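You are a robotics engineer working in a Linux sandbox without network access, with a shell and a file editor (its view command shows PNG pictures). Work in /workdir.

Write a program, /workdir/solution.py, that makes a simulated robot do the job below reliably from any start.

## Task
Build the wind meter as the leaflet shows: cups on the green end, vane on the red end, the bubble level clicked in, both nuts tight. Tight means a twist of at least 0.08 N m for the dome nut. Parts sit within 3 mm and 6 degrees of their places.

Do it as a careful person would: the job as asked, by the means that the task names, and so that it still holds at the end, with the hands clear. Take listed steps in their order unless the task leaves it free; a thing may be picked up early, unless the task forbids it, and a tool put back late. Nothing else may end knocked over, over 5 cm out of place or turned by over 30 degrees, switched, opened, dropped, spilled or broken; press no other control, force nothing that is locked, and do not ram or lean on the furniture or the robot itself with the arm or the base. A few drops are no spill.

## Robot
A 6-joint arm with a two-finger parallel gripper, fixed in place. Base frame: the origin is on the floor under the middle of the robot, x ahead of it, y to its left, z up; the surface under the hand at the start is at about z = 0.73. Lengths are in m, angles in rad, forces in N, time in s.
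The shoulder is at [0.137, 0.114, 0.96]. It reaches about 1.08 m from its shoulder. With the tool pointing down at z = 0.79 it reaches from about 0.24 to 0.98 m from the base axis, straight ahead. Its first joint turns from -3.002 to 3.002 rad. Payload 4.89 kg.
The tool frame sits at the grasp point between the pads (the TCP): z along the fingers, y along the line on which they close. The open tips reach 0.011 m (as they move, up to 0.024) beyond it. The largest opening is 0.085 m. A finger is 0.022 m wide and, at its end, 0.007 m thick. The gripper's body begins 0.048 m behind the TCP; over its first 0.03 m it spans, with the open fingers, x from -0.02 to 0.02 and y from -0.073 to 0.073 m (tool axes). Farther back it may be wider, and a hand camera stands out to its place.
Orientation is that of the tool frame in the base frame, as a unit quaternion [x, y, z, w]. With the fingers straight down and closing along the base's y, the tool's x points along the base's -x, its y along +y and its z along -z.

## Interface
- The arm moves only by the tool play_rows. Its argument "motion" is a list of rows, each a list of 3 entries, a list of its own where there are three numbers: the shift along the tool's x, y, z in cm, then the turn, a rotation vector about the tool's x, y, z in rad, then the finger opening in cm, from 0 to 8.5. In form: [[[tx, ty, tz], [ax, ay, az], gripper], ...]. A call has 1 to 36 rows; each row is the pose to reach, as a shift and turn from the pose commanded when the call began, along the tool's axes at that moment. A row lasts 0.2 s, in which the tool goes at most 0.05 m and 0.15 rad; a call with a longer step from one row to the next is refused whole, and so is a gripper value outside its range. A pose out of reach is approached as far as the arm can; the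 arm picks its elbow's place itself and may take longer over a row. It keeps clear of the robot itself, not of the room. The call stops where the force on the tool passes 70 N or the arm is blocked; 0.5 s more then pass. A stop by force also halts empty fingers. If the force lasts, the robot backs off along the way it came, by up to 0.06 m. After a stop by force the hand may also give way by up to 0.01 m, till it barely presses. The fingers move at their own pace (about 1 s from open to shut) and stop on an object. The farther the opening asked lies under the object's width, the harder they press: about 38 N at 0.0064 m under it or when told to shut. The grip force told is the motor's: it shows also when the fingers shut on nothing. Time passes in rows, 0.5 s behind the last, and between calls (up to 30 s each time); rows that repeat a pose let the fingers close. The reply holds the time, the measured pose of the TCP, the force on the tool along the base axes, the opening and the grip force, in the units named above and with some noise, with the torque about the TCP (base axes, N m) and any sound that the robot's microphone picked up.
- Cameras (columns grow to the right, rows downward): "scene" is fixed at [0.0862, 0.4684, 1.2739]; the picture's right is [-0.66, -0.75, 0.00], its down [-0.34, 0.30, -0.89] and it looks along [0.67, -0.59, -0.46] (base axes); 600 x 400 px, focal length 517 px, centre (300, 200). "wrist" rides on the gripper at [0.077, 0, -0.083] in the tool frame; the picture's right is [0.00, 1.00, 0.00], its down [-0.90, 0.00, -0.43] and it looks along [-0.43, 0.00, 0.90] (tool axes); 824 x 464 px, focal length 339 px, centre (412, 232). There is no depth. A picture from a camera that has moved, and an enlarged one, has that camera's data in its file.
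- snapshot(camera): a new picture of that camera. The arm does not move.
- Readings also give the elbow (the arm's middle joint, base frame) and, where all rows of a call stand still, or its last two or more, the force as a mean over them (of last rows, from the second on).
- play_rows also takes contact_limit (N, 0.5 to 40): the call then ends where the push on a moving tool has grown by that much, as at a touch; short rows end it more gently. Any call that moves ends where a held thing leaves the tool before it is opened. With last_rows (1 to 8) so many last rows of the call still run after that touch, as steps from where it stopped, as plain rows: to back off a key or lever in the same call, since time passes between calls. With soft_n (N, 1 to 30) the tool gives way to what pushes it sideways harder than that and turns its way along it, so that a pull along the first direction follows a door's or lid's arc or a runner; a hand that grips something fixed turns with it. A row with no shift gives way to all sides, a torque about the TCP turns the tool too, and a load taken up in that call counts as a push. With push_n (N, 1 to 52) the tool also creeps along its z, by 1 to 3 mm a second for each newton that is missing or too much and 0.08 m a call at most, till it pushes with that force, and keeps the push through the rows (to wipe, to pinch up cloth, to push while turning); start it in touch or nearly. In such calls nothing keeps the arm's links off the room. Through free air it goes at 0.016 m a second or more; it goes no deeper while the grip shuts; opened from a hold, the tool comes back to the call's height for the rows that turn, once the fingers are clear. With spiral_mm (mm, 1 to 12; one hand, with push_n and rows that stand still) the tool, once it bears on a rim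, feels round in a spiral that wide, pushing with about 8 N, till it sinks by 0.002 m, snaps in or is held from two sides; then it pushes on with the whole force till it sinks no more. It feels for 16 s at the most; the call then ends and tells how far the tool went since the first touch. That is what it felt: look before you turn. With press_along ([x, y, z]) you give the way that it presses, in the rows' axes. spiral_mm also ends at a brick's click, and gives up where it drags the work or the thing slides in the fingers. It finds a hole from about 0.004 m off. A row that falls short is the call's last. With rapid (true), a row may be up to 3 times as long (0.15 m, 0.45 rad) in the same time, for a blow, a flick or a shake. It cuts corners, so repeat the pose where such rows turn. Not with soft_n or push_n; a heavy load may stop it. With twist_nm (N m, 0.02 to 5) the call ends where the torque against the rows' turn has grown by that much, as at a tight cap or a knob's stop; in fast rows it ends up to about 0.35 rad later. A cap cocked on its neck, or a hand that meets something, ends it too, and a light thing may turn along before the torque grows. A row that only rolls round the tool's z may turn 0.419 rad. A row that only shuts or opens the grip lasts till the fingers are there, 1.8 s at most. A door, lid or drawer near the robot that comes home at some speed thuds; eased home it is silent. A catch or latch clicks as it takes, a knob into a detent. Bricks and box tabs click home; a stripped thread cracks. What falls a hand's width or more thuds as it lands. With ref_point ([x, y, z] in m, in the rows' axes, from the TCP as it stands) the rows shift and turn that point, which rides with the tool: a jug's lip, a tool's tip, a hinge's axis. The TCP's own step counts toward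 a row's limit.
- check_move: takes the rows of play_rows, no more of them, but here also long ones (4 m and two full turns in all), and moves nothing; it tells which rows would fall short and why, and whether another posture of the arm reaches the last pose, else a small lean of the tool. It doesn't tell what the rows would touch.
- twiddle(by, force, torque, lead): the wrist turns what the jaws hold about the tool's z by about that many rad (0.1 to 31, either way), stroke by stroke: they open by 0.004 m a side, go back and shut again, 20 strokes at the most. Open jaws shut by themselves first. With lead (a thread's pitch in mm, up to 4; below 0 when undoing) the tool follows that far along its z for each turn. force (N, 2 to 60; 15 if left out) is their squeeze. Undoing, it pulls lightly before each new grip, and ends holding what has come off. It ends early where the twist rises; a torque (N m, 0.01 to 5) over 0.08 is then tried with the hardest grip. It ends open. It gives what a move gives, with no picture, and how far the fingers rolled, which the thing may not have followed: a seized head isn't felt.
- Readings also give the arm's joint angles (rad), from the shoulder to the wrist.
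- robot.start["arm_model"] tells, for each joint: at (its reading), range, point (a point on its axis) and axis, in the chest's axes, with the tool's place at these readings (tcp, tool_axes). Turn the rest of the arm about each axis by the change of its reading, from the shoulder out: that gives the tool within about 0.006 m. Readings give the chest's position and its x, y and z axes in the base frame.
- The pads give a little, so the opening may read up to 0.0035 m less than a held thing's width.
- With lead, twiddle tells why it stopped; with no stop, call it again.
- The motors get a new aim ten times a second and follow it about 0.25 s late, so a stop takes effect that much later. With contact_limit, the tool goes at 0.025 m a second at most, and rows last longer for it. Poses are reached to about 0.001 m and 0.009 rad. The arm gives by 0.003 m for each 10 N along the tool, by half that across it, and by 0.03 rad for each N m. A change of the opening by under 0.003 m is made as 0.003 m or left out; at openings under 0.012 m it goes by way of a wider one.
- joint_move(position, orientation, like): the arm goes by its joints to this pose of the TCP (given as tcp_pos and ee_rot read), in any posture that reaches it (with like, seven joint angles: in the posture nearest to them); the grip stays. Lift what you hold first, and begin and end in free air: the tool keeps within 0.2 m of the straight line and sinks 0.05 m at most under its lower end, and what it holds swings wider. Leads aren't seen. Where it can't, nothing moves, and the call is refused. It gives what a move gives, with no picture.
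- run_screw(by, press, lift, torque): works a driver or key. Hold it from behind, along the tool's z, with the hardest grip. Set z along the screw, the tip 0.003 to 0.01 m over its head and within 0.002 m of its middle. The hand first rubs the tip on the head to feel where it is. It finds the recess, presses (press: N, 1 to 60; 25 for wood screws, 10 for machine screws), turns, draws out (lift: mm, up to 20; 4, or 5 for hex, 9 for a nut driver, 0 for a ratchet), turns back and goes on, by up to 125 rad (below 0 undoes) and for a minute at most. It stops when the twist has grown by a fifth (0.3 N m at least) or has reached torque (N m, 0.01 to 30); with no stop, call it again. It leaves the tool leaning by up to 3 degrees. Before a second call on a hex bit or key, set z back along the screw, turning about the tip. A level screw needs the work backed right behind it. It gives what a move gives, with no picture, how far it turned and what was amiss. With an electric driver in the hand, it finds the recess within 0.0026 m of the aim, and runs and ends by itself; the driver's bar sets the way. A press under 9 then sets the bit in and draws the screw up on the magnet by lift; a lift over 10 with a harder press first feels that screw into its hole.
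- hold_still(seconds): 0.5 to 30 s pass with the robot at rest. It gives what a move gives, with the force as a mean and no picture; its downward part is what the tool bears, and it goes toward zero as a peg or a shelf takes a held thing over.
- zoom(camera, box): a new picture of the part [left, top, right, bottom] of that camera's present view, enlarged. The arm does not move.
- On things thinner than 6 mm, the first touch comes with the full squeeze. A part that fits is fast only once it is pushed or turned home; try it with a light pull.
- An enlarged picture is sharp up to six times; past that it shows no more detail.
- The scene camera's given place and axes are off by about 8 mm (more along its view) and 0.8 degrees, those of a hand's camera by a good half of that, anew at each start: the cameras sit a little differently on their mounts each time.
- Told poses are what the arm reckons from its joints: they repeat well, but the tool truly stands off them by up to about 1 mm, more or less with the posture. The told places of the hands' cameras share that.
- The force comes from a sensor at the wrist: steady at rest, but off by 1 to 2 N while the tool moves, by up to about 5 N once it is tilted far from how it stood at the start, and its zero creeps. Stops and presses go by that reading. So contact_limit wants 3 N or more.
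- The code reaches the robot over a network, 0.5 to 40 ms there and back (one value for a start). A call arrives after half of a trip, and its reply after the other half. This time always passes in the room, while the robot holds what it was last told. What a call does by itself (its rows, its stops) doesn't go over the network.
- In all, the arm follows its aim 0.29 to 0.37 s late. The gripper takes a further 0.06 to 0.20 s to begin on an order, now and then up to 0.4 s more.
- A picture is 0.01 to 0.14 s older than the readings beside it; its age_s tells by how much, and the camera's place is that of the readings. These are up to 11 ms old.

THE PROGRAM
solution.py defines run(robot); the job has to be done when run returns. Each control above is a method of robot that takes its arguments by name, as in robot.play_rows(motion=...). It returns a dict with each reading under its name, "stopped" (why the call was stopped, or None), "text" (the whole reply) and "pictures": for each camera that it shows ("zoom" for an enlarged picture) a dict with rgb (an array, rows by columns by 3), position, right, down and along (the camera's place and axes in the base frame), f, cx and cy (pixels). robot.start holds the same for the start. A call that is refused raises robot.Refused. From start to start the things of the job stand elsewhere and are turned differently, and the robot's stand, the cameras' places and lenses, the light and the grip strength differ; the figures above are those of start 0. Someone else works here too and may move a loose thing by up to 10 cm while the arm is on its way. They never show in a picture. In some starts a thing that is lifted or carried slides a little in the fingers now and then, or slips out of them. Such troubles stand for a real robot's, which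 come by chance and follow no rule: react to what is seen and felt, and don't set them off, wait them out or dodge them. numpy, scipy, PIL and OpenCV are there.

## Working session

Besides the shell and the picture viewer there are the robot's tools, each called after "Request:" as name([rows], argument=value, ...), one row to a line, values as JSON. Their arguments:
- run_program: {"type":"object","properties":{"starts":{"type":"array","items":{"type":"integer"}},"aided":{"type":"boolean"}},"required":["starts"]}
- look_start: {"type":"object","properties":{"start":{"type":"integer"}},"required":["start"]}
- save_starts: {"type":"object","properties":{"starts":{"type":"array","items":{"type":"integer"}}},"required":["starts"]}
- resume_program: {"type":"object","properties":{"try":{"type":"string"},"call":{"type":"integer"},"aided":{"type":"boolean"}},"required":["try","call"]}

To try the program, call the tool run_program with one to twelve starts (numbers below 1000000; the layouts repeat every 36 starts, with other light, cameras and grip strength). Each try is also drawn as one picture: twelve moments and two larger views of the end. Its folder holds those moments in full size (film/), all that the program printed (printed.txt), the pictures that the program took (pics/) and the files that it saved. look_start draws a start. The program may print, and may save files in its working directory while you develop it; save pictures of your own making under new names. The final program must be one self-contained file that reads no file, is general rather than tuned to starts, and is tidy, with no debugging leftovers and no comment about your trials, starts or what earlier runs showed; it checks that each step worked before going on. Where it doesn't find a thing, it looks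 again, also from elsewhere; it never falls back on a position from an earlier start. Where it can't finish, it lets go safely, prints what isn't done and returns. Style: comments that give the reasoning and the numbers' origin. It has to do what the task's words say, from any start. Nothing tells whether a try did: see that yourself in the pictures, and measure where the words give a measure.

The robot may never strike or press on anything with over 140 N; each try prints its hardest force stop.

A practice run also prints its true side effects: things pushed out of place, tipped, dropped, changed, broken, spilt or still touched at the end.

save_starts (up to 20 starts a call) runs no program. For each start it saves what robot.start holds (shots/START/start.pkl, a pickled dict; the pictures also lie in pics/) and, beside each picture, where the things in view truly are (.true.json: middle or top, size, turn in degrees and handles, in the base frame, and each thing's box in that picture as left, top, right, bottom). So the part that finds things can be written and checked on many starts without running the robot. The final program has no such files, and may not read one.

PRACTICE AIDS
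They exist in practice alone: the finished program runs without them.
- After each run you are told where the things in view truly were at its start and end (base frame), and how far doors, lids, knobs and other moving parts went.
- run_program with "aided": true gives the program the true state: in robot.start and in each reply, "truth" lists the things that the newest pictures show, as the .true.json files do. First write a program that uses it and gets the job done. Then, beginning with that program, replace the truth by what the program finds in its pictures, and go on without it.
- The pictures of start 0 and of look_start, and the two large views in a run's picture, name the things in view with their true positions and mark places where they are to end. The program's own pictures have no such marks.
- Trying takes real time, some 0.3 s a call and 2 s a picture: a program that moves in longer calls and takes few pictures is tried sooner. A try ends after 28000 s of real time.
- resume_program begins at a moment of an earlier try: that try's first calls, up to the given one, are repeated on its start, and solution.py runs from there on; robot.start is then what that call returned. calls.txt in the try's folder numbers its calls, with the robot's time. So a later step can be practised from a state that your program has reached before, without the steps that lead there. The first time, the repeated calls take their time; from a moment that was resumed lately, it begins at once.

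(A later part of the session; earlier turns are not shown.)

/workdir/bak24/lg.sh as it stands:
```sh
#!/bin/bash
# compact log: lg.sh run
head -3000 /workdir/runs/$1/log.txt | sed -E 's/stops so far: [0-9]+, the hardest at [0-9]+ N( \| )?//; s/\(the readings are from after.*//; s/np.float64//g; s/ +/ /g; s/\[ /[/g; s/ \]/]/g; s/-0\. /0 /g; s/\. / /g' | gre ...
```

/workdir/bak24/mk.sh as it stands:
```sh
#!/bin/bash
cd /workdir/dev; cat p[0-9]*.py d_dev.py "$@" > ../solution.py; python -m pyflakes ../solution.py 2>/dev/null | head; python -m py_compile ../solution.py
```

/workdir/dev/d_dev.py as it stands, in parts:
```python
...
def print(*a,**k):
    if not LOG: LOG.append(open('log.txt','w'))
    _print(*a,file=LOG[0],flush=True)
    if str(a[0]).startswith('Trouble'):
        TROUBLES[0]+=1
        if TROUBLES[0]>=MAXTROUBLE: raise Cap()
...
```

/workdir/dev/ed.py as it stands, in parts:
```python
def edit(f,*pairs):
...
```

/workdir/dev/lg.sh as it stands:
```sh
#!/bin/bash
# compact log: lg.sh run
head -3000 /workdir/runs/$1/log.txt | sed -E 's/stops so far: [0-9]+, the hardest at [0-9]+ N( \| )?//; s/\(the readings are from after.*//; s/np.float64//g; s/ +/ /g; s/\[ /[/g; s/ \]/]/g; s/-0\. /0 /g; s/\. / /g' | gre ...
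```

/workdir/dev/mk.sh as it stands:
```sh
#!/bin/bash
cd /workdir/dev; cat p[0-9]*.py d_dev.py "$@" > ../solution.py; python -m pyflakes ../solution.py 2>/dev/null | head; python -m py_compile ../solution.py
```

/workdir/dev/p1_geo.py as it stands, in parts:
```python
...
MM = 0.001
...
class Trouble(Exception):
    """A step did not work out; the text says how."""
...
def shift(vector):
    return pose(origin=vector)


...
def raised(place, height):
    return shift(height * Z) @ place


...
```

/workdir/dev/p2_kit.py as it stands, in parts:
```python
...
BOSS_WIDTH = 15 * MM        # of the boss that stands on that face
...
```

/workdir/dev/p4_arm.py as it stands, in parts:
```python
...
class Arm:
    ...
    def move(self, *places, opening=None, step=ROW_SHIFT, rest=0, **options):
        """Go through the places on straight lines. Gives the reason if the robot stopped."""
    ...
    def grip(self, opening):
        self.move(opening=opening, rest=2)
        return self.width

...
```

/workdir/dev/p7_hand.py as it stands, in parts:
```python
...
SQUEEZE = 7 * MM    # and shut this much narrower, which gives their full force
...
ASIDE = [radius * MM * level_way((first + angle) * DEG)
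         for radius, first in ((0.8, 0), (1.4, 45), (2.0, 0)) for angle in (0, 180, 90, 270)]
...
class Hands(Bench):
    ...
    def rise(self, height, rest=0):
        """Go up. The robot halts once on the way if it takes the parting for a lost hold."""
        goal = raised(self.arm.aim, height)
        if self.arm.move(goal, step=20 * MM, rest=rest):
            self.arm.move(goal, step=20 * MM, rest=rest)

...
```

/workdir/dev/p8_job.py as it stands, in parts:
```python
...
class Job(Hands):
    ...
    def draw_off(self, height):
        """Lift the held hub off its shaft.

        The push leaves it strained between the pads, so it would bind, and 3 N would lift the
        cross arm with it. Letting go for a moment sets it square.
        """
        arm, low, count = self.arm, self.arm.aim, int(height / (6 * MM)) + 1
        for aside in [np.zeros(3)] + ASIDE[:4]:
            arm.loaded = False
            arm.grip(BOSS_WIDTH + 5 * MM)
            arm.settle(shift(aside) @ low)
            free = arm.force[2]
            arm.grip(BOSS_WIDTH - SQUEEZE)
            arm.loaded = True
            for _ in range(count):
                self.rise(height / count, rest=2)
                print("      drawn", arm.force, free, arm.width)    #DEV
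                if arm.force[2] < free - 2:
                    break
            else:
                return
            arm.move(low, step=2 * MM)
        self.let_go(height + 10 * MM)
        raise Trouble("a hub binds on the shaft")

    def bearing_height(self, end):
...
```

```bash
cd /workdir/dev && python - <<'E'
from ed import edit
edit('p8_job.py',
('        arm, low, count = self.arm, self.arm.aim, int(height / (6 * MM)) + 1','        raise Trouble("a hub binds on the shaft")\n'),
'''        arm, count = self.arm, int(height / (6 * MM)) + 1
        low = shift((arm.place[2, 3] + 1 * MM - arm.aim[2, 3]) * Z) @ arm.aim
        for aside in [np.zeros(3)] + ASIDE[:4]:
            arm.move(low, step=2 * MM)
            arm.loaded = False
            arm.move(shift(aside) @ low, opening=BOSS_WIDTH + 5 * MM, rest=5)
            free = arm.force[2]
            arm.grip(BOSS_WIDTH - SQUEEZE)
            arm.loaded = True
            for _ in range(count):
                self.rise(height / count, rest=2)
                print("      drawn", arm.force, free, arm.width)    #DEV
                if arm.force[2] < free - 2.3:
                    break
            else:
                return
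        arm.move(raised(low, height), step=2 * MM)
''')
E
sed -n '/def draw_off/,/def bearing_height/p' p8_job.py; cat ed.py; ./lg.sh 027_start8 170 | sed -n '/^## 1/,/^## 3/p' | grep -v '^ push' | head -50;  ./lg.sh 027_start6 170 | sed -n '/^## 1/,/^## 3/p' | grep -v '^ push' | head -40
```

```text
    def draw_off(self, height):
        """Lift the held hub off its shaft.

        The push leaves it strained between the pads, so it would bind, and 3 N would lift the
        cross arm with it. Letting go for a moment sets it square.
        """
        arm, count = self.arm, int(height / (6 * MM)) + 1
        low = shift((arm.place[2, 3] + 1 * MM - arm.aim[2, 3]) * Z) @ arm.aim
        for aside in [np.zeros(3)] + ASIDE[:4]:
            arm.move(low, step=2 * MM)
            arm.loaded = False
            arm.move(shift(aside) @ low, opening=BOSS_WIDTH + 5 * MM, rest=5)
            free = arm.force[2]
            arm.grip(BOSS_WIDTH - SQUEEZE)
            arm.loaded = True
            for _ in range(count):
                self.rise(height / count, rest=2)
                print("      drawn", arm.force, free, arm.width)    #DEV
                if arm.force[2] < free - 2.3:
                    break
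            else:
                return
        arm.move(raised(low, height), step=2 * MM)
        raise Trouble("a hub binds on the shaft")

    def bearing_height(self, end):
def edit(f,*pairs):
    f='/workdir/dev/'+f; s=open(f).read()
    for a,b in zip(pairs[::2],pairs[1::2]):
        if isinstance(a,tuple):
            i=s.index(a[0]); j=len(s) if a[1] is None else s.index(a[1],i+1); s=s[:i]+b+s[j:]
        else:
            assert s.count(a)>=1,(f,a); s=s.replace(a,b)
    open(f,'w').write(s)
## 1 bring the cross arm within reach call 29 t 80.6 wall 133
 seen vane tail 0.59 [806.5 -288.1 765.2 -89.7 -0.3 0.1] moved [-0.3 -1 0.7 0.1 -0.3 0.1]
 grip 9.1 [16 0 21.9 180 0 180.] 3
 took 5.9 [-0.7 0.1 0.45] [-0.1 0.1 -0.2 0.1 0.1 -0.]
DROP vane tail [707.2 -365.4 830 -90 0 0.]
 again 16 of 16 []
 seen vane pointer 0.64 [882.1 -288.3 764.9 -90 -0.1 0.2] moved [-0.5 -0.2 0.4 -0.4 -0.1 0.2]
 grip 9.1 [13 0 21.9 180 0 180.] 5
 took 5.9 [0.48 0.75 0.47] [0.3 -0.2 0.1 0.1 -0.1 0.2]
DROP vane pointer [708.5 297.9 841.7 -30 0 0.]
 again 16 of 16 [('vane poin', (0.43))]
## 2 click the bubble level in call 79 t 230.6 wall 282
 seen bubble level 0.95 [638.4 -327.7 738 0 0 0.] moved [-0.5 0.3 0 0 0 -0.]
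 grip 9.6 [0 0 29.6 135 0 180.] 11
 took 19.5 [0.14 0.95 0.91] [-0.1 -0.3 -0.4 0.2 0 0.3]
 gripped 0.95 [-0.2 0 -0.1 0 0 0.]
 tip 0.56 [854.2 59.7 873.1] moved [-0.25 0.36 -0.48]
 tip 0.87 [818.1 -167.8 851.8] moved [-0.36 -0.01 0.23]
 in hand 0.86 [0 0 0 0 0.1 0.] 0.84 [0 0 0.1 0 0.6 0.] 19.5
 [108 play_rows] heard: snap
 eased 0.8 [0.52 0.58 -0.28] [0.04 -0.36] 0.0195
## 3 put the speed sensor on call 111 t 307.3 wall 328
## 1 bring the cross arm within reach call 41 t 94.0 wall 136
 seen dome nut 0.89 [293.8 450.3 737.4 44.6 0 0.] moved [-0.3 0.7 -0.6 0 0 0.]
 grip 9.5 [0 0 26.5 165 0 180.] 5
 took 23.5 [-0.41 0.45 0.] [0.8 -0.5 0.2 0.1 -0.2 0.1]
 gripped 0.84 [0 0.1 -0.1 0 0 0.]
DROP dome nut [378.8 390.6 778.5 -30 60 0.]
 again 16 of 16 []
## 2 click the bubble level in call 66 t 165.1 wall 204
 seen bubble level 0.96 [545.3 197.3 737.5 44.6 0 -0.] moved [-0.1 0.4 -0.5 0 0 -0.]
 grip 9.5 [0 0 29.6 135 0 180.] 14
 took 19.5 [-0.28 0.46 0.06] [0.5 0.3 0 0 0.1 0.1]
 gripped 0.94 [0.3 0.2 -0.1 0 0 -0.]
 tip 0.77 [408 607.3 874.] moved [-0.68 0.27 0.35]
 tip 0.87 [570.7 444.7 852.3] moved [-0.5 0.39 0.68]
 in hand 0.93 [0 0 0 0 0 0.] 0.92 [0 0 0.1 0 0.4 0.] 19.5
 [94 play_rows] heard: snap
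 eased -0.3 [0.82 3.07 0.32] [0.02 -0.02] 0.0195
 eased -0.3 [-1.25 -1.98 0.64] [0.12 0.18] 0.0195
 eased -0.3 [-0.42 -0.37 0.19] [0.12 0.08] 0.0195
## 3 put the speed sensor on call 99 t 242.3 wall 252
```

```bash
cd /workdir/dev && python - <<'E'
from ed import edit
edit('p8_job.py','''        arm.move(raised(low, height), step=2 * MM)
        raise Trouble("a hub binds on the shaft")
''','''        arm.move(raised(low, height), step=2 * MM)
''')
E
./mk.sh e8.py
```

```text
(no output)
```

Request:
run_program(starts=[8,6])

```text
start 8: the program ran to its end; ended at 1692 s after 726 calls; force stops 0; side effects: none; picture: runs/028_start8/film.png
truly, at the start (base frame, m): cross arm on its foot middle [0.835, -0.056, 0.806], turned -99.0 degrees; speed sensor middle [0.967, -0.015, 0.742], turned 33.0 degrees; tall housing middle [0.671, 0.004, 0.763], turned 28.0 degrees; ball bearing middle [0.703, 0.105, 0.752], turned -90.0 degrees; cup hub middle [0.646, 0.219, 0.749], turned -26.0 degrees; wind cup middle [0.874, 0.279, 0.744], turned -40.0 degrees; wind cup middle [0.85, 0.176, 0.764], turned 90.0 degrees; wind cup middle [0.76, 0.15, 0.752], turned 100.0 degrees; direction sensor middle [0.689, -0.099, 0.742], turned -100.0 degrees; short housing middle [0.956, -0.348, 0.752], turned 55.0 degrees; ball bearing middle [0.703, -0.255, 0.752], turned -90.0 degrees; vane hub middle [0.64, -0.174, 0.749], turned -133.0 degrees; vane tail middle [0.806, -0.34, 0.783], turned -90.0 degrees; vane pointer middle [0.881, -0.317, 0.761], turned -90.0 degrees; dome nut middle [0.685, 0.157, 0.747], turned -120.0 degrees; dome nut middle [0.642, -0.065, 0.747], turned 158.0 degrees
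truly, at the end (base frame, m): cross arm on its foot middle [0.829, -0.057, 0.806], turned -100.0 degrees; tall housing middle [0.849, 0.057, 0.815], turned 41.0 degrees; cup hub middle [0.849, 0.056, 0.854], turned -100.0 degrees; wind cup middle [0.898, 0.067, 0.86], turned 20.0 degrees; wind cup middle [0.833, 0.008, 0.86], turned -100.0 degrees; wind cup middle [0.815, 0.093, 0.86], turned 140.0 degrees; short housing middle [0.81, -0.17, 0.804], turned 69.0 degrees; vane hub middle [0.81, -0.17, 0.832], turned -99.0 degrees; vane tail middle [0.821, -0.106, 0.856], turned 81.0 degrees; vane pointer middle [0.803, -0.21, 0.835], turned -99.0 degrees; dome nut middle [0.81, -0.17, 0.853], turned -105.0 degrees; dome nut middle [0.849, 0.057, 0.875], turned 173.0 degrees; bubble level middle [0.829, -0.057, 0.796], turned 38.0 degrees; left bearing peg middle [0.703, 0.105, 0.745], turned -90.0 degrees; green kit board middle [0.798, -0.075, 0.734], turned -90.0 degrees; right bearing peg middle [0.703, -0.255, 0.745], turned -90.0 degrees

start 6: the program ran to its end; ended at 2264 s after 1072 calls; force stops 0; side effects: wd cup nut on the floor; picture: runs/028_start6/film.png
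truly, at the start (base frame, m): cross arm on its foot middle [0.49, 0.525, 0.806], turned -45.0 degrees; speed sensor middle [0.529, 0.662, 0.742], turned 17.0 degrees; tall housing middle [0.151, 0.625, 0.763], turned 78.0 degrees; ball bearing middle [0.281, 0.571, 0.752], turned -45.0 degrees; cup hub middle [0.211, 0.542, 0.749], turned -14.0 degrees; wind cup middle [0.417, 0.848, 0.738], turned -55.0 degrees; wind cup middle [0.36, 0.74, 0.751], turned 57.0 degrees; wind cup middle [0.289, 0.66, 0.75], turned 79.0 degrees; direction sensor middle [0.43, 0.325, 0.742], turned 19.0 degrees; short housing middle [0.759, 0.438, 0.752], turned 93.0 degrees; ball bearing middle [0.536, 0.317, 0.752], turned -45.0 degrees; vane hub middle [0.69, 0.515, 0.749], turned 16.0 degrees; vane tail middle [0.669, 0.329, 0.783], turned -45.0 degrees; vane pointer middle [0.705, 0.399, 0.761], turned -45.0 degrees; dome nut middle [0.294, 0.45, 0.747], turned -159.0 degrees; dome nut middle [0.628, 0.189, 0.747], turned 41.0 degrees
truly, at the end (base frame, m): cross arm on its foot middle [0.488, 0.525, 0.806], turned -49.0 degrees; tall housing middle [0.413, 0.613, 0.815], turned 58.0 degrees; cup hub middle [0.413, 0.612, 0.854], turned -169.0 degrees; wind cup middle [0.436, 0.657, 0.86], turned 71.0 degrees; wind cup middle [0.441, 0.57, 0.86], turned -49.0 degrees; wind cup middle [0.363, 0.609, 0.86], turned -169.0 degrees; short housing middle [0.564, 0.438, 0.804], turned 104.0 degrees; vane hub middle [0.564, 0.438, 0.832], turned -49.0 degrees; vane tail middle [0.521, 0.486, 0.857], turned 131.0 degrees; vane pointer middle [0.59, 0.408, 0.834], turned -49.0 degrees; dome nut middle [0.413, 0.612, 0.875], turned 90.0 degrees; bubble level middle [0.488, 0.525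, 0.796], turned -58.0 degrees; left bearing peg middle [0.281, 0.571, 0.745], turned -45.0 degrees; green kit board middle [0.476, 0.511, 0.734], turned -45.0 degrees; right bearing peg middle [0.536, 0.317, 0.745], turned -45.0 degrees; cup holder middle [0.339, 0.712, 0.75], turned 135.0 degrees
GAVE UP 19 the dome nut is not in sight
```

```bash
cd /workdir/dev && ./lg.sh 028_start6 190 | grep -v '^ push\|^ eased' | sed -n '/^## 18/,$p' | head -70; ./lg.sh 028_start6 190 | grep -n 'Trouble\|^##\|drawn' | head -70
```

```text
## 18 screw the green end's nut tight call 846 t 1632.2 wall 2506
 seen dome nut 0.9 [627.4 190 737.7 44.6 0 -0.] moved [-0.9 -1.3 -0.2 0 0 0.]
 grip 9.5 [0 0 26.5 135 0 180.] 16
 took 23.2 [-0.4 -0.11 -0.14] [0.1 -0.1 -0.1 -0.1 0.1 0.2]
 gripped 0.86 [0.3 0.2 -0.1 0 0 0.]
 tip 0.98 [411.3 611.5 874.2] moved [0.52 -0.05 0.05]
 in hand 0.89 [0 0 0.1 0 0 -0.] 0.92 [0 0 0 0 1.4 -0.] 23.2
 [864 play_rows] stopped in row 7: CONTACT
 nut touch [0.3 0.3 6.6 0.1 -0.3 0.1]
 [866 twiddle] fingers rolled: 18.326 | strokes: 7
 [867 twiddle] fingers rolled: 15.708 | strokes: 6
 [868 twiddle] fingers rolled: 3.578 | strokes: 4 | stopped: the twist at the wrist rose to the torque asked for
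 rotor 0.46 [412.5 612.4 843.1 -169.4 0 -0.] moved [-1.3 -0.7 0 -0.7 0 -0.]
 nut 0.83 37.6 the twist at the wrist rose to the torque asked for [-0.1 0.3 1.2 0 0 -0.]
## 19 screw the red end's nut tight call 874 t 1828.2 wall 2909
 hunt dome nut 0.12 [917 288.7] 0.31 [922.4 287.3 748.7 18.1 64.6 155.4]
 hunt dome nut 0.1 [946.4 255.9] 0.2 [955.3 258.5 772.2 -40.6 7 164.5]
 hunt dome nut 0.06 [436.1 834.] 0.38 [417.4 820 746 45.5 74.5 0.7]
Trouble: the dome nut is not in sight
 again 0 of 1 []
 hunt dome nut 0.06 [436.1 834.] 0.35 [417.3 820 746.2 45.7 73.7 0.5]
Trouble: the dome nut is not in sight
 again 0 of 1 []
 hunt dome nut 0.22 [921.2 281.6] 0.33 [915.1 276.5 739.7 49.3 72.7 3.9]
 hunt dome nut 0.13 [938 261.6] 0.33 [920.1 279.3 734.7 53.3 76.8 6.8]
 hunt dome nut 0.07 [436.1 834.] 0.39 [417.6 820.3 745.3 45.5 74.4 0.7]
Trouble: the dome nut is not in sight
 again 0 of 1 []
 hunt dome nut 0.11 [909.9 287.3] 0.34 [923.5 287.7 746.8 15.3 67.4 152.2]
 hunt dome nut 0.08 [939.4 260.2] 0.23 [937 259.5 744.7 55 71 5.1]
 hunt dome nut 0.07 [436.1 834.] 0.35 [417.1 820.3 745.9 45.7 73.7 0.5]
Trouble: the dome nut is not in sight
 again 0 of 1 []
 hunt dome nut 0.17 [915.6 287.3] 0.31 [922.4 287.2 748.6 47.1 66.1 -178.]
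 hunt dome nut 0.12 [943.6 253.1] 0.19 [962.8 257.7 744.5 -44.9 84 -172.]
 hunt dome nut 0.07 [436.1 834.] 0.41 [424.6 813.9 743.5 43.9 74.2 -1.]
Trouble: the dome nut is not in sight
 again 0 of 1 []
 hunt dome nut 0.21 [919.7 280.2] 0.34 [928.5 286.3 734.5 45.6 88.8 -179.4]
 hunt dome nut 0.12 [946.4 255.9] 0.18 [944.7 267 754.4 -42.3 9.5 -161.8]
 hunt dome nut 0.07 [437.5 832.6] 0.41 [418.7 819.1 744.9 45.7 75.1 0.5]
Trouble: the dome nut is not in sight
GAVE UP the dome nut is not in sight
1:## 0 find the parts call 0 t 0 wall 0
6:## 1 bring the cross arm within reach call 41 t 93.5 wall 138
14:## 2 click the bubble level in call 66 t 164.8 wall 211
30:## 3 put the speed sensor on call 97 t 239.4 wall 259
39:## 4 put the direction sensor on call 118 t 279.4 wall 296
48:## 5 put the tall housing on call 138 t 311.8 wall 320
57:## 6 put the short housing on call 159 t 349.4 wall 349
66:## 7 press the green end's bearing on call 182 t 385.7 wall 381
121: drawn [-0.23 0.2 -0.38] -0.08 0.014
122: drawn [-0.1 -0.12 -0.38] -0.08 0.014
123: drawn [0.12 -0.1 -0.72] -0.08 0.014
124: drawn [0.01 0.14 -0.48] -0.08 0.014
125: drawn [0.07 -0.14 -0.38] -0.08 0.014
126: drawn [0.35 0.03 -0.62] -0.08 0.014
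127: drawn [0.15 0.22 -0.25] -0.08 0.014
128: drawn [-0.24 -0.06 -0.29] -0.08 0.014
131:## 8 press the red end's bearing on call 275 t 509.4 wall 679
200: drawn [-2.94 3.87 -1.91] 1.97 0.014
201: drawn [-2.76 4.43 -2.09] 4.37 0.014
202: drawn [-2 2.59 -1.03] 3.9 0.014
203: drawn [-1.37 1.08 -0.59] 3.93 0.014
204: drawn [-1.51 3.65 -1.06] 3.9 0.014
207:## 9 put the cup hub on call 398 t 690.3 wall 1376
218:## 10 put the vane hub on call 416 t 717.4 wall 1423
227:## 11 plug the first cup in call 437 t 751.5 wall 1459
247:## 12 plug the second cup in call 498 t 896.1 wall 1588
260:## 13 plug the third cup in call 542 t 1005.0 wall 1710
299:Trouble: the wind cup does not go into its place
327:Trouble: the wind cup does not go into its place
360:Trouble: the wind cup does not go into its place
368:## 14 plug the tail in call 766 t 1482.3 wall 2352
378:## 15 plug the pointer in call 792 t 1531.9 wall 2395
388:## 16 turn the cups as drawn call 816 t 1572.1 wall 2443
394:## 17 turn the vane as drawn call 831 t 1598.8 wall 2472
400:## 18 screw the green end's nut tight call 846 t 1632.2 wall 2506
414:## 19 screw the red end's nut tight call 874 t 1828.2 wall 2909
418:Trouble: the dome nut is not in sight
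421:Trouble: the dome nut is not in sight
426:Trouble: the dome nut is not in sight
431:Trouble: the dome nut is not in sight
436:Trouble: the dome nut is not in sight
441:Trouble: the dome nut is not in sight
```

```bash
cd /workdir/dev && ./lg.sh 028_start8 190 | grep  'Trouble\|^##\|drawn\|lay\|nut\|sits\|hunt\|SLID' | head -70
```

```text
## 0 find the parts call 0 t 0 wall 0
## 1 bring the cross arm within reach call 29 t 80.7 wall 131
## 2 click the bubble level in call 79 t 227.7 wall 278
 [108 play_rows] heard: snap
## 3 put the speed sensor on call 111 t 304.1 wall 325
 [127 play_rows] stopped in row 12: CONTACT
 [132 play_rows] stopped in row 8: CONTACT
## 4 put the direction sensor on call 134 t 347.0 wall 363
 [152 play_rows] stopped in row 9: CONTACT
## 5 put the tall housing on call 154 t 379.4 wall 390
 [173 play_rows] stopped in row 13: CONTACT
 [177 play_rows] stopped in row 8: CONTACT
## 6 put the short housing on call 179 t 421.6 wall 428
 [199 play_rows] stopped in row 9: CONTACT
## 7 press the green end's bearing on call 201 t 459.3 wall 458
 [217 play_rows] stopped in row 7: CONTACT
 [242 play_rows] stopped in row 8: CONTACT
 drawn [-0.33 0.27 0.16] 0.37 0.0139
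 drawn [-0.22 0.63 -0.3] 0.37 0.0139
 drawn [-0.02 1.24 -0.1] 0.37 0.0139
 drawn [0.58 0.2 -0.4] 0.37 0.0139
 drawn [0.2 0.88 0.03] 0.37 0.0139
 drawn [0.54 0.86 -0.28] 0.37 0.0139
 drawn [1 0.54 0.02] 0.37 0.0139
 drawn [0.59 0.24 0.03] 0.37 0.0139
## 8 press the red end's bearing on call 304 t 597.9 wall 825
 [308 play_rows] stopped in row 11: CONTACT
 [326 play_rows] stopped in row 7: CONTACT
 [351 play_rows] stopped in row 8: CONTACT
 drawn [0.28 0.99 -0.3] 0.08 0.0139
 drawn [-0.01 0.55 -0.15] 0.08 0.0139
 drawn [0.35 0.3 -0.46] 0.08 0.0139
 drawn [0.37 0.3 -0.19] 0.08 0.0139
 drawn [-0.26 0.68 0.93] 0.08 0.0139
 drawn [-0.6 0.56 -0.61] 0.08 0.0139
 drawn [-0.54 0.7 -0.89] 0.08 0.0139
 drawn [-0.22 0.01 -1.35] 0.08 0.0139
## 9 put the cup hub on call 406 t 735.8 wall 1215
 [412 play_rows] stopped in row 6: CONTACT
 [414 play_rows] stopped in row 4: CONTACT
 [416 play_rows] stopped in row 12: CONTACT
 [420 play_rows] stopped in row 9: CONTACT
## 10 put the vane hub on call 422 t 760.9 wall 1268
 [440 play_rows] stopped in row 10: CONTACT
## 11 plug the first cup in call 442 t 790.2 wall 1306
 [462 play_rows] stopped in row 20: CONTACT
 sits [0.6 -0.3 0.6 0 5.6 2.5]
## 12 plug the second cup in call 468 t 839.3 wall 1362
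 [492 play_rows] stopped in row 19: CONTACT
 sits [1.3 -1.2 1 0 3.7 2.5]
## 13 plug the third cup in call 501 t 911.6 wall 1442
 lay nearer wind cup [761.8 114.7 751.9 100.9 -4.4 32.5] [607.8 -140.9 748 -28 -7.5 65.] [744 173.1 773 -129.9 -0.3 -157.4]
 SLID
 [515 play_rows] stopped in row 14: CONTACT
 SLID
 [550 play_rows] stopped in row 8: CONTACT
 [552 play_rows] stopped in row 5: CONTACT
 [554 play_rows] stopped in row 18: CONTACT
 sits [1.1 -0.3 1 0 3.1 0.4]
## 14 plug the tail in call 563 t 1056.9 wall 1638
 [582 play_rows] stopped in row 20: CONTACT
 sits [0.4 0.3 -0.4 0 5.6 -2.1]
## 15 plug the pointer in call 588 t 1109.0 wall 1690
 hunt vane pointer 0.38 [730.7 272.4] 0.76 [691.5 285.8 744.7 -17.4 -0.3 72.2]
 [634 play_rows] stopped in row 20: CONTACT
 sits [0.3 -0.7 0.4 0 3.3 0.4]
## 16 turn the cups as drawn call 640 t 1231.0 wall 1829
## 17 turn the vane as drawn call 655 t 1260.8 wall 1871
## 18 screw the green end's nut tight call 670 t 1290.0 wall 1909
 seen dome nut 0.89 [643.3 -63.5 737.3 0.1 0 -0.] moved [-0.4 0.1 -0.7 0 0 -0.]
```

View /workdir/runs/028_start6/film.png

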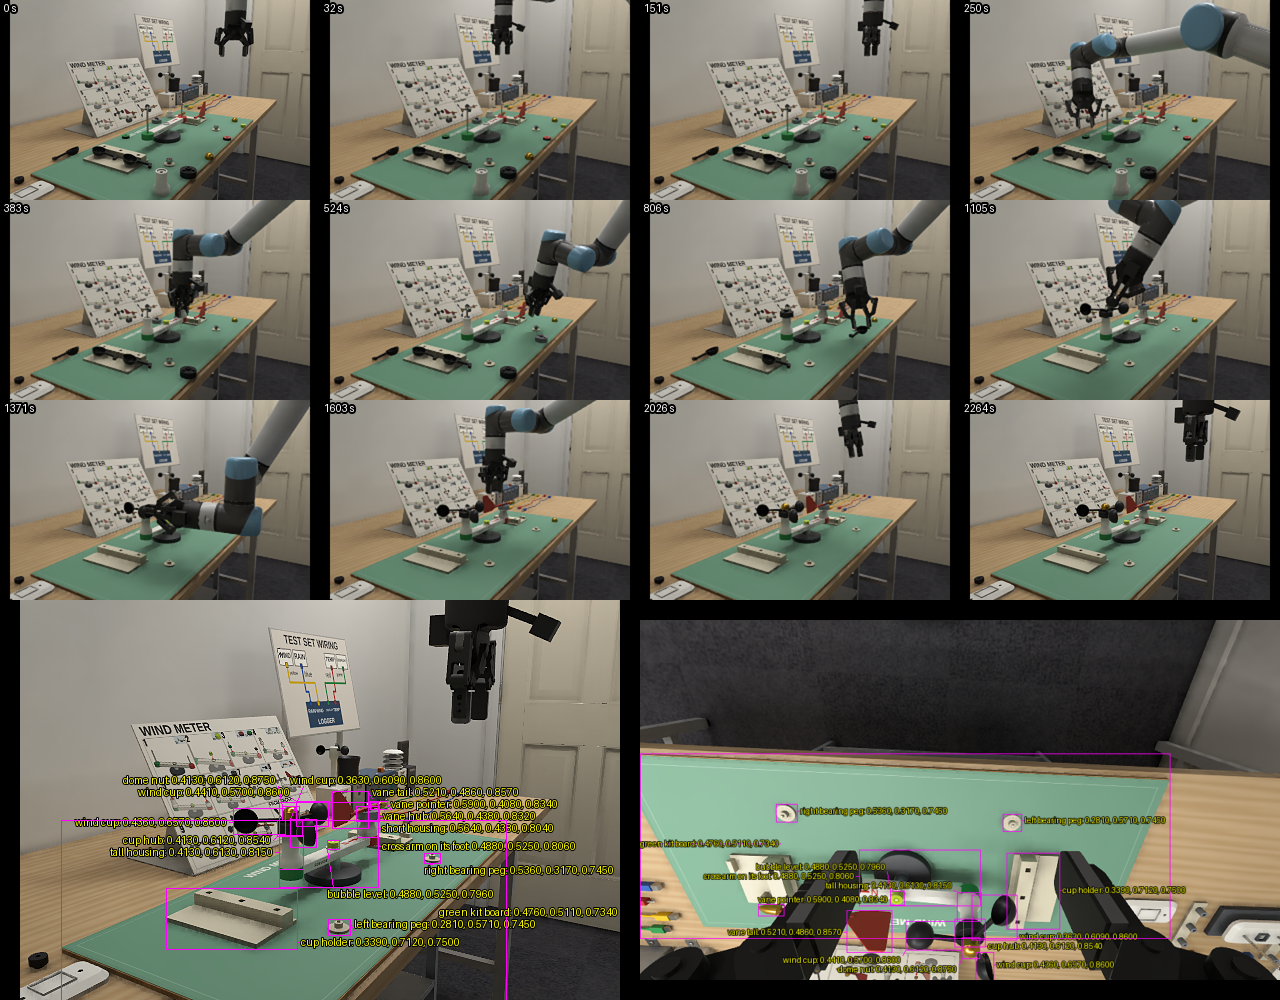

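```bash
cd /workdir/dev && ./lg.sh 028_start6 190 | sed -n '158,206p' | cut -c1-150; ./lg.sh 028_start6 200 | sed -n '260,367p'
```

```text
 push 0.3 [3 -4.27 18.8] [0.55 0.57] 0.0145 ['[-0.23, -0.11, 0.04]']
 push -0.8 [4.14 -6.12 22.4] [1.45 -0.03] 0.0145 ['[-0.32, -0.22, 0.01]']
 push -1.6 [5.28 -7.15 24.8] [1.85 0.57] 0.0145 ['[-0.41, -0.21, 0.02]']
 push -3.7 [6.64 -7.74 26.17] [2.15 0.27] 0.0145 ['[-0.37, -0.27, 0.01]']
 eased -1.9 [1.06 1.66 5.09] [0.15 0.37] 0.0145
 stroke False 6.000000000000001 [0.15 0.59 1.36]
 push 1.8 [-0.42 -0.55 8.72] [0.45 0.07] 0.0145 ['[0.07, 0.05, 0.03]']
 push 1.3 [1.16 -2.48 13.32] [0.95 0.07] 0.0145 ['[0.02, 0.04, 0.02]']
 push 0.6 [2.63 -3.99 16.77] [1.55 -0.63] 0.0145 ['[-0.06, -0.05, 0.02]']
 push 0.0 [3.65 -6.3 20.53] [2.35 -0.53] 0.0145 ['[-0.19, -0.23, 0.0]']
 push -0.6 [5.69 -7.48 24.04] [2.15 -0.53] 0.0145 ['[-0.23, -0.26, 0.01]']
 push -1.8 [5.98 -8.81 25.41] [2.65 -0.03] 0.0145 ['[-0.3, -0.29, 0.01]']
 push -2.7 [7.92 -9.27 28.09] [2.85 0.27] 0.0145 ['[-0.29, -0.3, 0.01]']
 push -3.4 [9.43 -11.67 31.75] [3.95 -0.13] 0.0145 ['[-0.36, -0.42, 0.0]']
 eased -1.0 [1.02 1.4 7.66] [0.65 0.87] 0.0145
 stroke False 6.000000000000001 [0.8 1.21 -1.63]
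 push 1.1 [0.78 -1.23 11.96] [1.75 -0.43] 0.0145 ['[0.1, 0.02, 0.01]']
 push 0.6 [1.95 -3.17 15.36] [2.25 -0.63] 0.0145 ['[0.05, -0.05, 0.01]']
 push 0.1 [3.19 -5.57 19.07] [2.55 -0.43] 0.0145 ['[-0.13, -0.12, 0.04]']
 push -1.3 [4.95 -6.64 22.22] [2.75 -0.23] 0.0145 ['[-0.21, -0.14, 0.02]']
 push -2.2 [6.34 -7.55 24.19] [3.15 -0.23] 0.0145 ['[-0.23, -0.27, -0.01]']
 push -3.1 [7.8 -8.45 26.5] [3.35 -0.43] 0.0145 ['[-0.27, -0.32, 0.0]']
 eased -1.9 [0.82 -1.2 10.91] [1.85 0.67] 0.0145
 eased -2.1 [0.47 0.25 9.27] [1.75 0.17] 0.0145
 stroke True 0.0 [1.9 0.51 -5.64]
 push 25.4 [1.9 -1.96 12.03] [1.82 0.55] 0.0145 ['[0.05, 0.05, 0.02]']
 push 24.4 [3.34 -3.58 15.85] [2.32 -0.15] 0.0145 ['[-0.04, -0.06, 0.01]']
 push 23.4 [5.04 -5 19.54] [2.32 -0.35] 0.0145 ['[-0.24, -0.37, 0.0]']
 push 23.1 [5.7 -5.93 22.52] [3.12 -0.15] 0.0145 ['[-0.2, -0.17, 0.0]']
 push 22.2 [7.52 -7.7 25.78] [3.42 -0.15] 0.0145 ['[-0.34, -0.32, 0.02]']
 push 21.4 [9.96 -8.92 29.25] [4.02 -0.35] 0.0145 ['[-0.33, -0.48, -0.01]']
 push 20.2 [11.31 -10.08 31.75] [4.52 -0.15] 0.0145 ['[-0.38, -0.41, 0.0]']
 push 19.1 [12.79 -10.58 34.27] [4.02 0.75] 0.0145 ['[-0.37, -0.45, 0.0]']
 push 17.7 [13.89 -11.21 36.21] [4.52 0.35] 0.0145 ['[-0.35, -0.49, 0.01]']
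 push 13.3 [12.36 -8.55 33.45] [3.12 2.35] 0.0145 ['[-0.23, -0.18, 0.0]']
 push 7.8 [11.49 -8.46 32.77] [3.22 2.05] 0.0145 ['[-0.12, -0.09, 0.0]']
 push 7.1 [12.23 -8.94 35.78] [3.32 1.55] 0.0145 ['[-0.08, -0.04, 0.0]']
 push 6.1 [12.26 -10.8 39.67] [3.82 2.05] 0.0145 ['[-0.04, 0.09, 0.0]']
 push -0.8 [11.88 -7.75 32.21] [1.82 3.65] 0.0145 ['[-0.12, -0.17, 0.01]']
 push -2.4 [10.9 -7.28 31.28] [2.52 2.35] 0.0145 ['[-0.02, 0.04, 0.0]']
 push -3.1 [11.41 -8.75 34.82] [2.92 2.05] 0.0145 ['[0.0, 0.19, 0.01]']
 eased -2.5 [2.05 0.78 9.48] [1.52 1.25] 0.0145
 drawn [-2.94 3.87 -1.91] 1.97 0.014
 drawn [-2.76 4.43 -2.09] 4.37 0.014
 drawn [-2 2.59 -1.03] 3.9 0.014
 drawn [-1.37 1.08 -0.59] 3.93 0.014
 drawn [-1.51 3.65 -1.06] 3.9 0.014
 tip 0.99 [566.9 440.9 851.9] moved [-3.9 -1.18 0.01]
 bearing 0.78 [-0.1 -0.2 0.6 0 0 0.]
## 13 plug the third cup in call 542 t 1005.0 wall 1710
 seen wind cup 0.73 [282.5 628.7 742.8 79.2 -19.5 90.1] moved [0.2 -0.3 0.1 0.2 0.1 -0.1]
 grip 7.5 [66.1 11.3 -10.1 112.2 -20.7 -49.1] 2
 lay nearer wind cup [282.5 628.7 742.8 79.2 -19.5 90.1] [394.3 398.5 742.8 -61.2 -12.7 90.] [283.5 688.1 775.5 -71.1 -44.2 -160.8]
 took 37.5 [-0.75 0.74 -0.41] [0 -1.9 -1.3 0.1 0 0.3]
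 in hand 0.38 [0 0.8 0.3 0 -0.2 -0.] 0.51 [0 0.8 1.8 0 -0.7 -0.] 37.5
 [556 play_rows] stopped in row 12: CONTACT
 seen wind cup 0.77 [397.4 400.5 742.6 -64.4 -12.3 89.8] moved [0.2 0.5 -1.9 -0.3 -3.1 -1.3]
 grip -0.6 [36.2 21.1 0 144 0 -90.] 4
 turned -119.99999999999999 0.042 [0.81 -2.66 -0.17] None ['ft_torque: [0.03, 0.02, 0.02]', 'ft_torque: [0.0, 0.01, 0.01]']
 seen wind cup 0.66 [397.5 400.4 741.9 -64.5 -12.4 90.] moved [-0.1 -0.7 -0.1 0.1 -0.1 0.2]
 took 6.0 [-0.51 -1.05 -0.72] [0.7 1.4 -0.1 -0.3 0.2 -0.1]
 rotor 0.58 [411.3 611.5 843.2 174.5 -0.1 0.] moved [-0.7 -1.9 0.2 -1.6 -0.1 0.]
 in hand 0.51 [0 0.4 0 0 0 0.] 0.92 [0 0.3 -0.8 0 6.9 0.] 6.0
 SLID
 [589 play_rows] stopped in row 8: CONTACT
 lowered [0.2 -0.4 11.3 0 0.2 -0.1] [-2.8 0.8 -3.]
 [591 play_rows] stopped in row 5: CONTACT
 lowered [-0.6 0 11.2 -0.1 0.1 -0.2] [-2.7 1 -2.9]
 [593 play_rows] stopped in row 5: CONTACT
 lowered [1.2 -0.3 11 -0.1 0.1 -0.2] [-2.9 0.7 -3.2]
 [595 play_rows] stopped in row 5: CONTACT
 lowered [0.4 -0.8 11.2 -0.1 0.2 -0.1] [-2.9 1 -3.]
 [597 play_rows] stopped in row 6: CONTACT
 lowered [1 1.1 11.2 -0.1 0.2 -0.1] [-2.5 1.2 -2.6]
 [599 play_rows] stopped in row 6: CONTACT
 lowered [-0.4 -1 11.1 -0.1 0.2 -0.1] [-2.3 1 -2.7]
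 [601 play_rows] stopped in row 6: CONTACT
 lowered [1.1 0.7 11 0 0.4 -0.3] [-2.4 0.6 -3.1]
 [603 play_rows] stopped in row 6: CONTACT
 lowered [1.7 -1 11.1 0 0 0.1] [-2.3 0.4 -3.2]
 [605 play_rows] stopped in row 6: CONTACT
 lowered [-0.6 1.7 10 -0.1 0.1 -0.1] [-3 0 -3.2]
 [607 play_rows] stopped in row 5: CONTACT
 lowered [-1.7 -0.2 11 0 0.2 -0.1] [-3.2 0.9 -3.3]
 [609 play_rows] stopped in row 6: CONTACT
 lowered [2.7 0 11 0 0.2 -0.1] [-2.4 1 -2.8]
 [611 play_rows] stopped in row 5: CONTACT
 lowered [0.4 -2 11.1 0 0.2 -0.1] [-2.7 0.8 -3.]
Trouble: the wind cup does not go into its place
 again 3 of 4 [('dome nut', (0.43))]
 rotor 0.63 [411.8 611.4 842.7 172.5 0 0.] moved [-0.5 0.1 -0.4 -2.1 0 0.]
 in hand 0.87 [0 -0.2 0.1 0 0 0.] 0.9 [0.1 -0.2 -0.2 0 0.2 0.] 6.0
 [641 play_rows] stopped in row 8: CONTACT
 lowered [0 0.1 11.6 -0.1 0.6 -0.1] [-2.3 0.8 -3.7]
 [643 play_rows] stopped in row 5: CONTACT
 lowered [-0.8 0.2 11.2 -0.1 0.1 -0.2] [-2.6 0.9 -2.8]
 [645 play_rows] stopped in row 5: CONTACT
 lowered [1.1 0.4 11.3 -0.2 0 -0.1] [-2.6 0.7 -3.3]
 [647 play_rows] stopped in row 6: CONTACT
 lowered [0.3 -0.6 11.2 -0.1 0.3 -0.3] [-2.9 0.3 -3.3]
 [649 play_rows] stopped in row 7: CONTACT
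 lowered [-0.2 1.6 10 -0.2 0 -0.1] [-2.7 0.5 -4.1]
 [651 play_rows] stopped in row 5: CONTACT
 lowered [-0.4 -0.6 11.1 -0.1 0.1 -0.2] [-2.6 0.9 -3.1]
 [653 play_rows] stopped in row 7: CONTACT
 lowered [0.5 1.5 10.2 -0.3 0.3 -0.4] [-2.4 0.3 -3.]
 [655 play_rows] stopped in row 5: CONTACT
 lowered [1.3 -0.9 11.5 0.2 0.1 -0.2] [-2.8 0.6 -3.9]
 [657 play_rows] stopped in row 7: CONTACT
 lowered [-0.5 1.1 10.4 0.2 0.1 -0.2] [-3.1 0.9 -3.2]
 [659 play_rows] stopped in row 5: CONTACT
 lowered [-1.4 0.6 11.2 0.2 0.1 -0.2] [-3.3 0.4 -3.5]
 [661 play_rows] stopped in row 6: CONTACT
 lowered [2.3 0.8 10.8 0.2 0.1 -0.2] [-2.6 1.3 -2.8]
 [663 play_rows] stopped in row 5: CONTACT
 lowered [0.6 -1.9 11.2 0.4 0.3 -0.4] [-3.2 0.8 -3.7]
Trouble: the wind cup does not go into its place
 again 3 of 4 []
 in hand 0.84 [0 -0.1 0.1 0 0.1 0.] 0.81 [0.1 -0.1 -0.7 0 0.5 0.] 6.0
 [684 play_rows] stopped in row 14: CONTACT
 seen wind cup 0.58 [311.3 386.9 728.8 43.5 -27.5 84.3] moved [-0.4 -10 0.9 14.9 2.7 -4.3]
 grip 5.0 [31.8 21.6 0 156 0 -90.] 12
 took 6.0 [-0.69 -0.42 0.9] [0.3 -1.3 0 -0.2 0.1 0.1]
 rotor 0.62 [411.7 611.2 843.1 166.4 0 0.] moved [0 0.2 0.1 -6.1 0 0.]
 in hand 0.93 [0 0.4 -0.7 0 0.2 -0.] 0.85 [0 0.4 -0.8 0 0.9 -0.] 6.0
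 [706 play_rows] stopped in row 10: CONTACT
 lowered [-0.3 0.3 10 -0.4 0.4 -0.3] [-3.2 0.8 -4.2]
 [708 play_rows] stopped in row 6: CONTACT
 lowered [-0.7 0.1 10.4 -0.1 0.2 -0.1] [-3.2 0.9 -3.8]
 [710 play_rows] stopped in row 7: CONTACT
 lowered [0.4 0 9.4 -0.1 0.2 -0.2] [-3 0.7 -3.4]
 [712 play_rows] stopped in row 6: CONTACT
 lowered [0.3 -0.5 9.8 -0.1 0.5 -0.4] [-2.9 0.3 -3.9]
 [714 play_rows] stopped in row 6: CONTACT
 lowered [0 0 10 -0.1 0.2 -0.1] [-3.1 1 -3.6]
 [716 play_rows] stopped in row 5: CONTACT
 lowered [-0.8 -0.9 10.7 -0.1 0.4 -0.2] [-3.2 1 -4.1]
 [718 play_rows] stopped in row 7: CONTACT
 lowered [0.8 0.5 9.6 -0.1 0.4 -0.2] [-2.7 0.8 -3.6]
 [720 play_rows] stopped in row 5: CONTACT
 lowered [0.5 -0.5 9.8 -0.2 0.5 -0.4] [-3.1 0.5 -3.7]
 [722 play_rows] stopped in row 4: CONTACT
 lowered [-1.5 0.3 11.2 -0.2 0.3 -0.1] [-3.3 0.9 -4.2]
 [724 play_rows] stopped in row 7: CONTACT
 lowered [-2.4 -0.7 10.8 -0.1 0.5 -0.4] [-3.1 1.1 -4.2]
 [726 play_rows] stopped in row 6: CONTACT
 lowered [1.6 0.4 10.5 -0.2 0.1 0.2] [-2.4 0.8 -3.2]
 [728 play_rows] stopped in row 7: CONTACT
 lowered [0.3 -2 10.1 -0.2 0.3 -0.1] [-2.2 0.9 -4.3]
Trouble: the wind cup does not go into its place
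 again 3 of 4 []
 rotor 0.61 [411.6 611.2 843.1 156.1 0 0.] moved [0.2 0.1 0 -10.3 0 0.]
 in hand 0.9 [0 -0.1 0 0 0.1 0.] 0.9 [0 -0.1 0.1 0 0.7 0.] 6.0
 [757 play_rows] stopped in row 20: CONTACT
 lowered [0.6 0.3 -0.8 0 -0.1 -0.1] [-2.6 1.5 -4.1]
 seen wind cup 0.72 [399.1 618.2 861.3 154.2 2.8 -0.1] moved [0.8 -1.4 -0.8 -1.9 2.8 -0.1]
 sits [0.9 -1 -0.8 0 2.8 -0.1]
```

```bash
cd /workdir/runs/028_start6 && awk '/^## 13/,/^## 14/' log.txt | grep -E '^ +tile' | tr -s ' ' | tr '\n' ';'; cat /workdir/dev/mont.py
```

```text
 tile 69 seen; tile 70 held 0.38; tile 71 seen; tile 72 seen; tile 73 rotor; tile 74 held 0.51; tile 75 slid 0.92; tile 76 rotor; tile 77 held 0.87; tile 78 held 0.84; tile 79 seen; tile 80 rotor; tile 81 held 0.93; tile 82 rotor; tile 83 held 0.90; tile 84 seen;import sys,glob
from PIL import Image
# usage: mont.py out cols scale crop files...
out,cols,sc,crop=sys.argv[1],int(sys.argv[2]),float(sys.argv[3]),int(sys.argv[4]); fs=sys.argv[5:]
ims=[]
from PIL import ImageDraw
for f in fs:
    im=Image.open(f).convert('RGB')
    if 'film' not in f and 'scene' not in f and im.size==(824,464): im=im.rotate(180)
    if crop: w,h=im.size; im=im.crop(((w-crop)//2,0,(w+crop)//2,h))
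    im=im.resize((int(im.size[0]*sc),int(im.size[1]*sc)),Image.LANCZOS)
    ImageDraw.Draw(im).text((2,2),f.split('/')[-1][:-4],fill=(255,0,255))
    ims.append(im)
w=max(i.size[0] for i in ims);h=max(i.size[1] for i in ims)
W=Image.new('RGB',(w*cols,h*((len(ims)+cols-1)//cols)))
for i,im in enumerate(ims): W.paste(im,((i%cols)*w,(i//cols)*h))
W.save(out)
```

```bash
cd /workdir/runs/028_start6 && python /workdir/dev/mont.py /workdir/pics/m.png 5 1 0 t073_* t074_* t075_* t076_* t077_* t080_* t081_* t082_* t083_* t084_*
```

```text
(no output)
```

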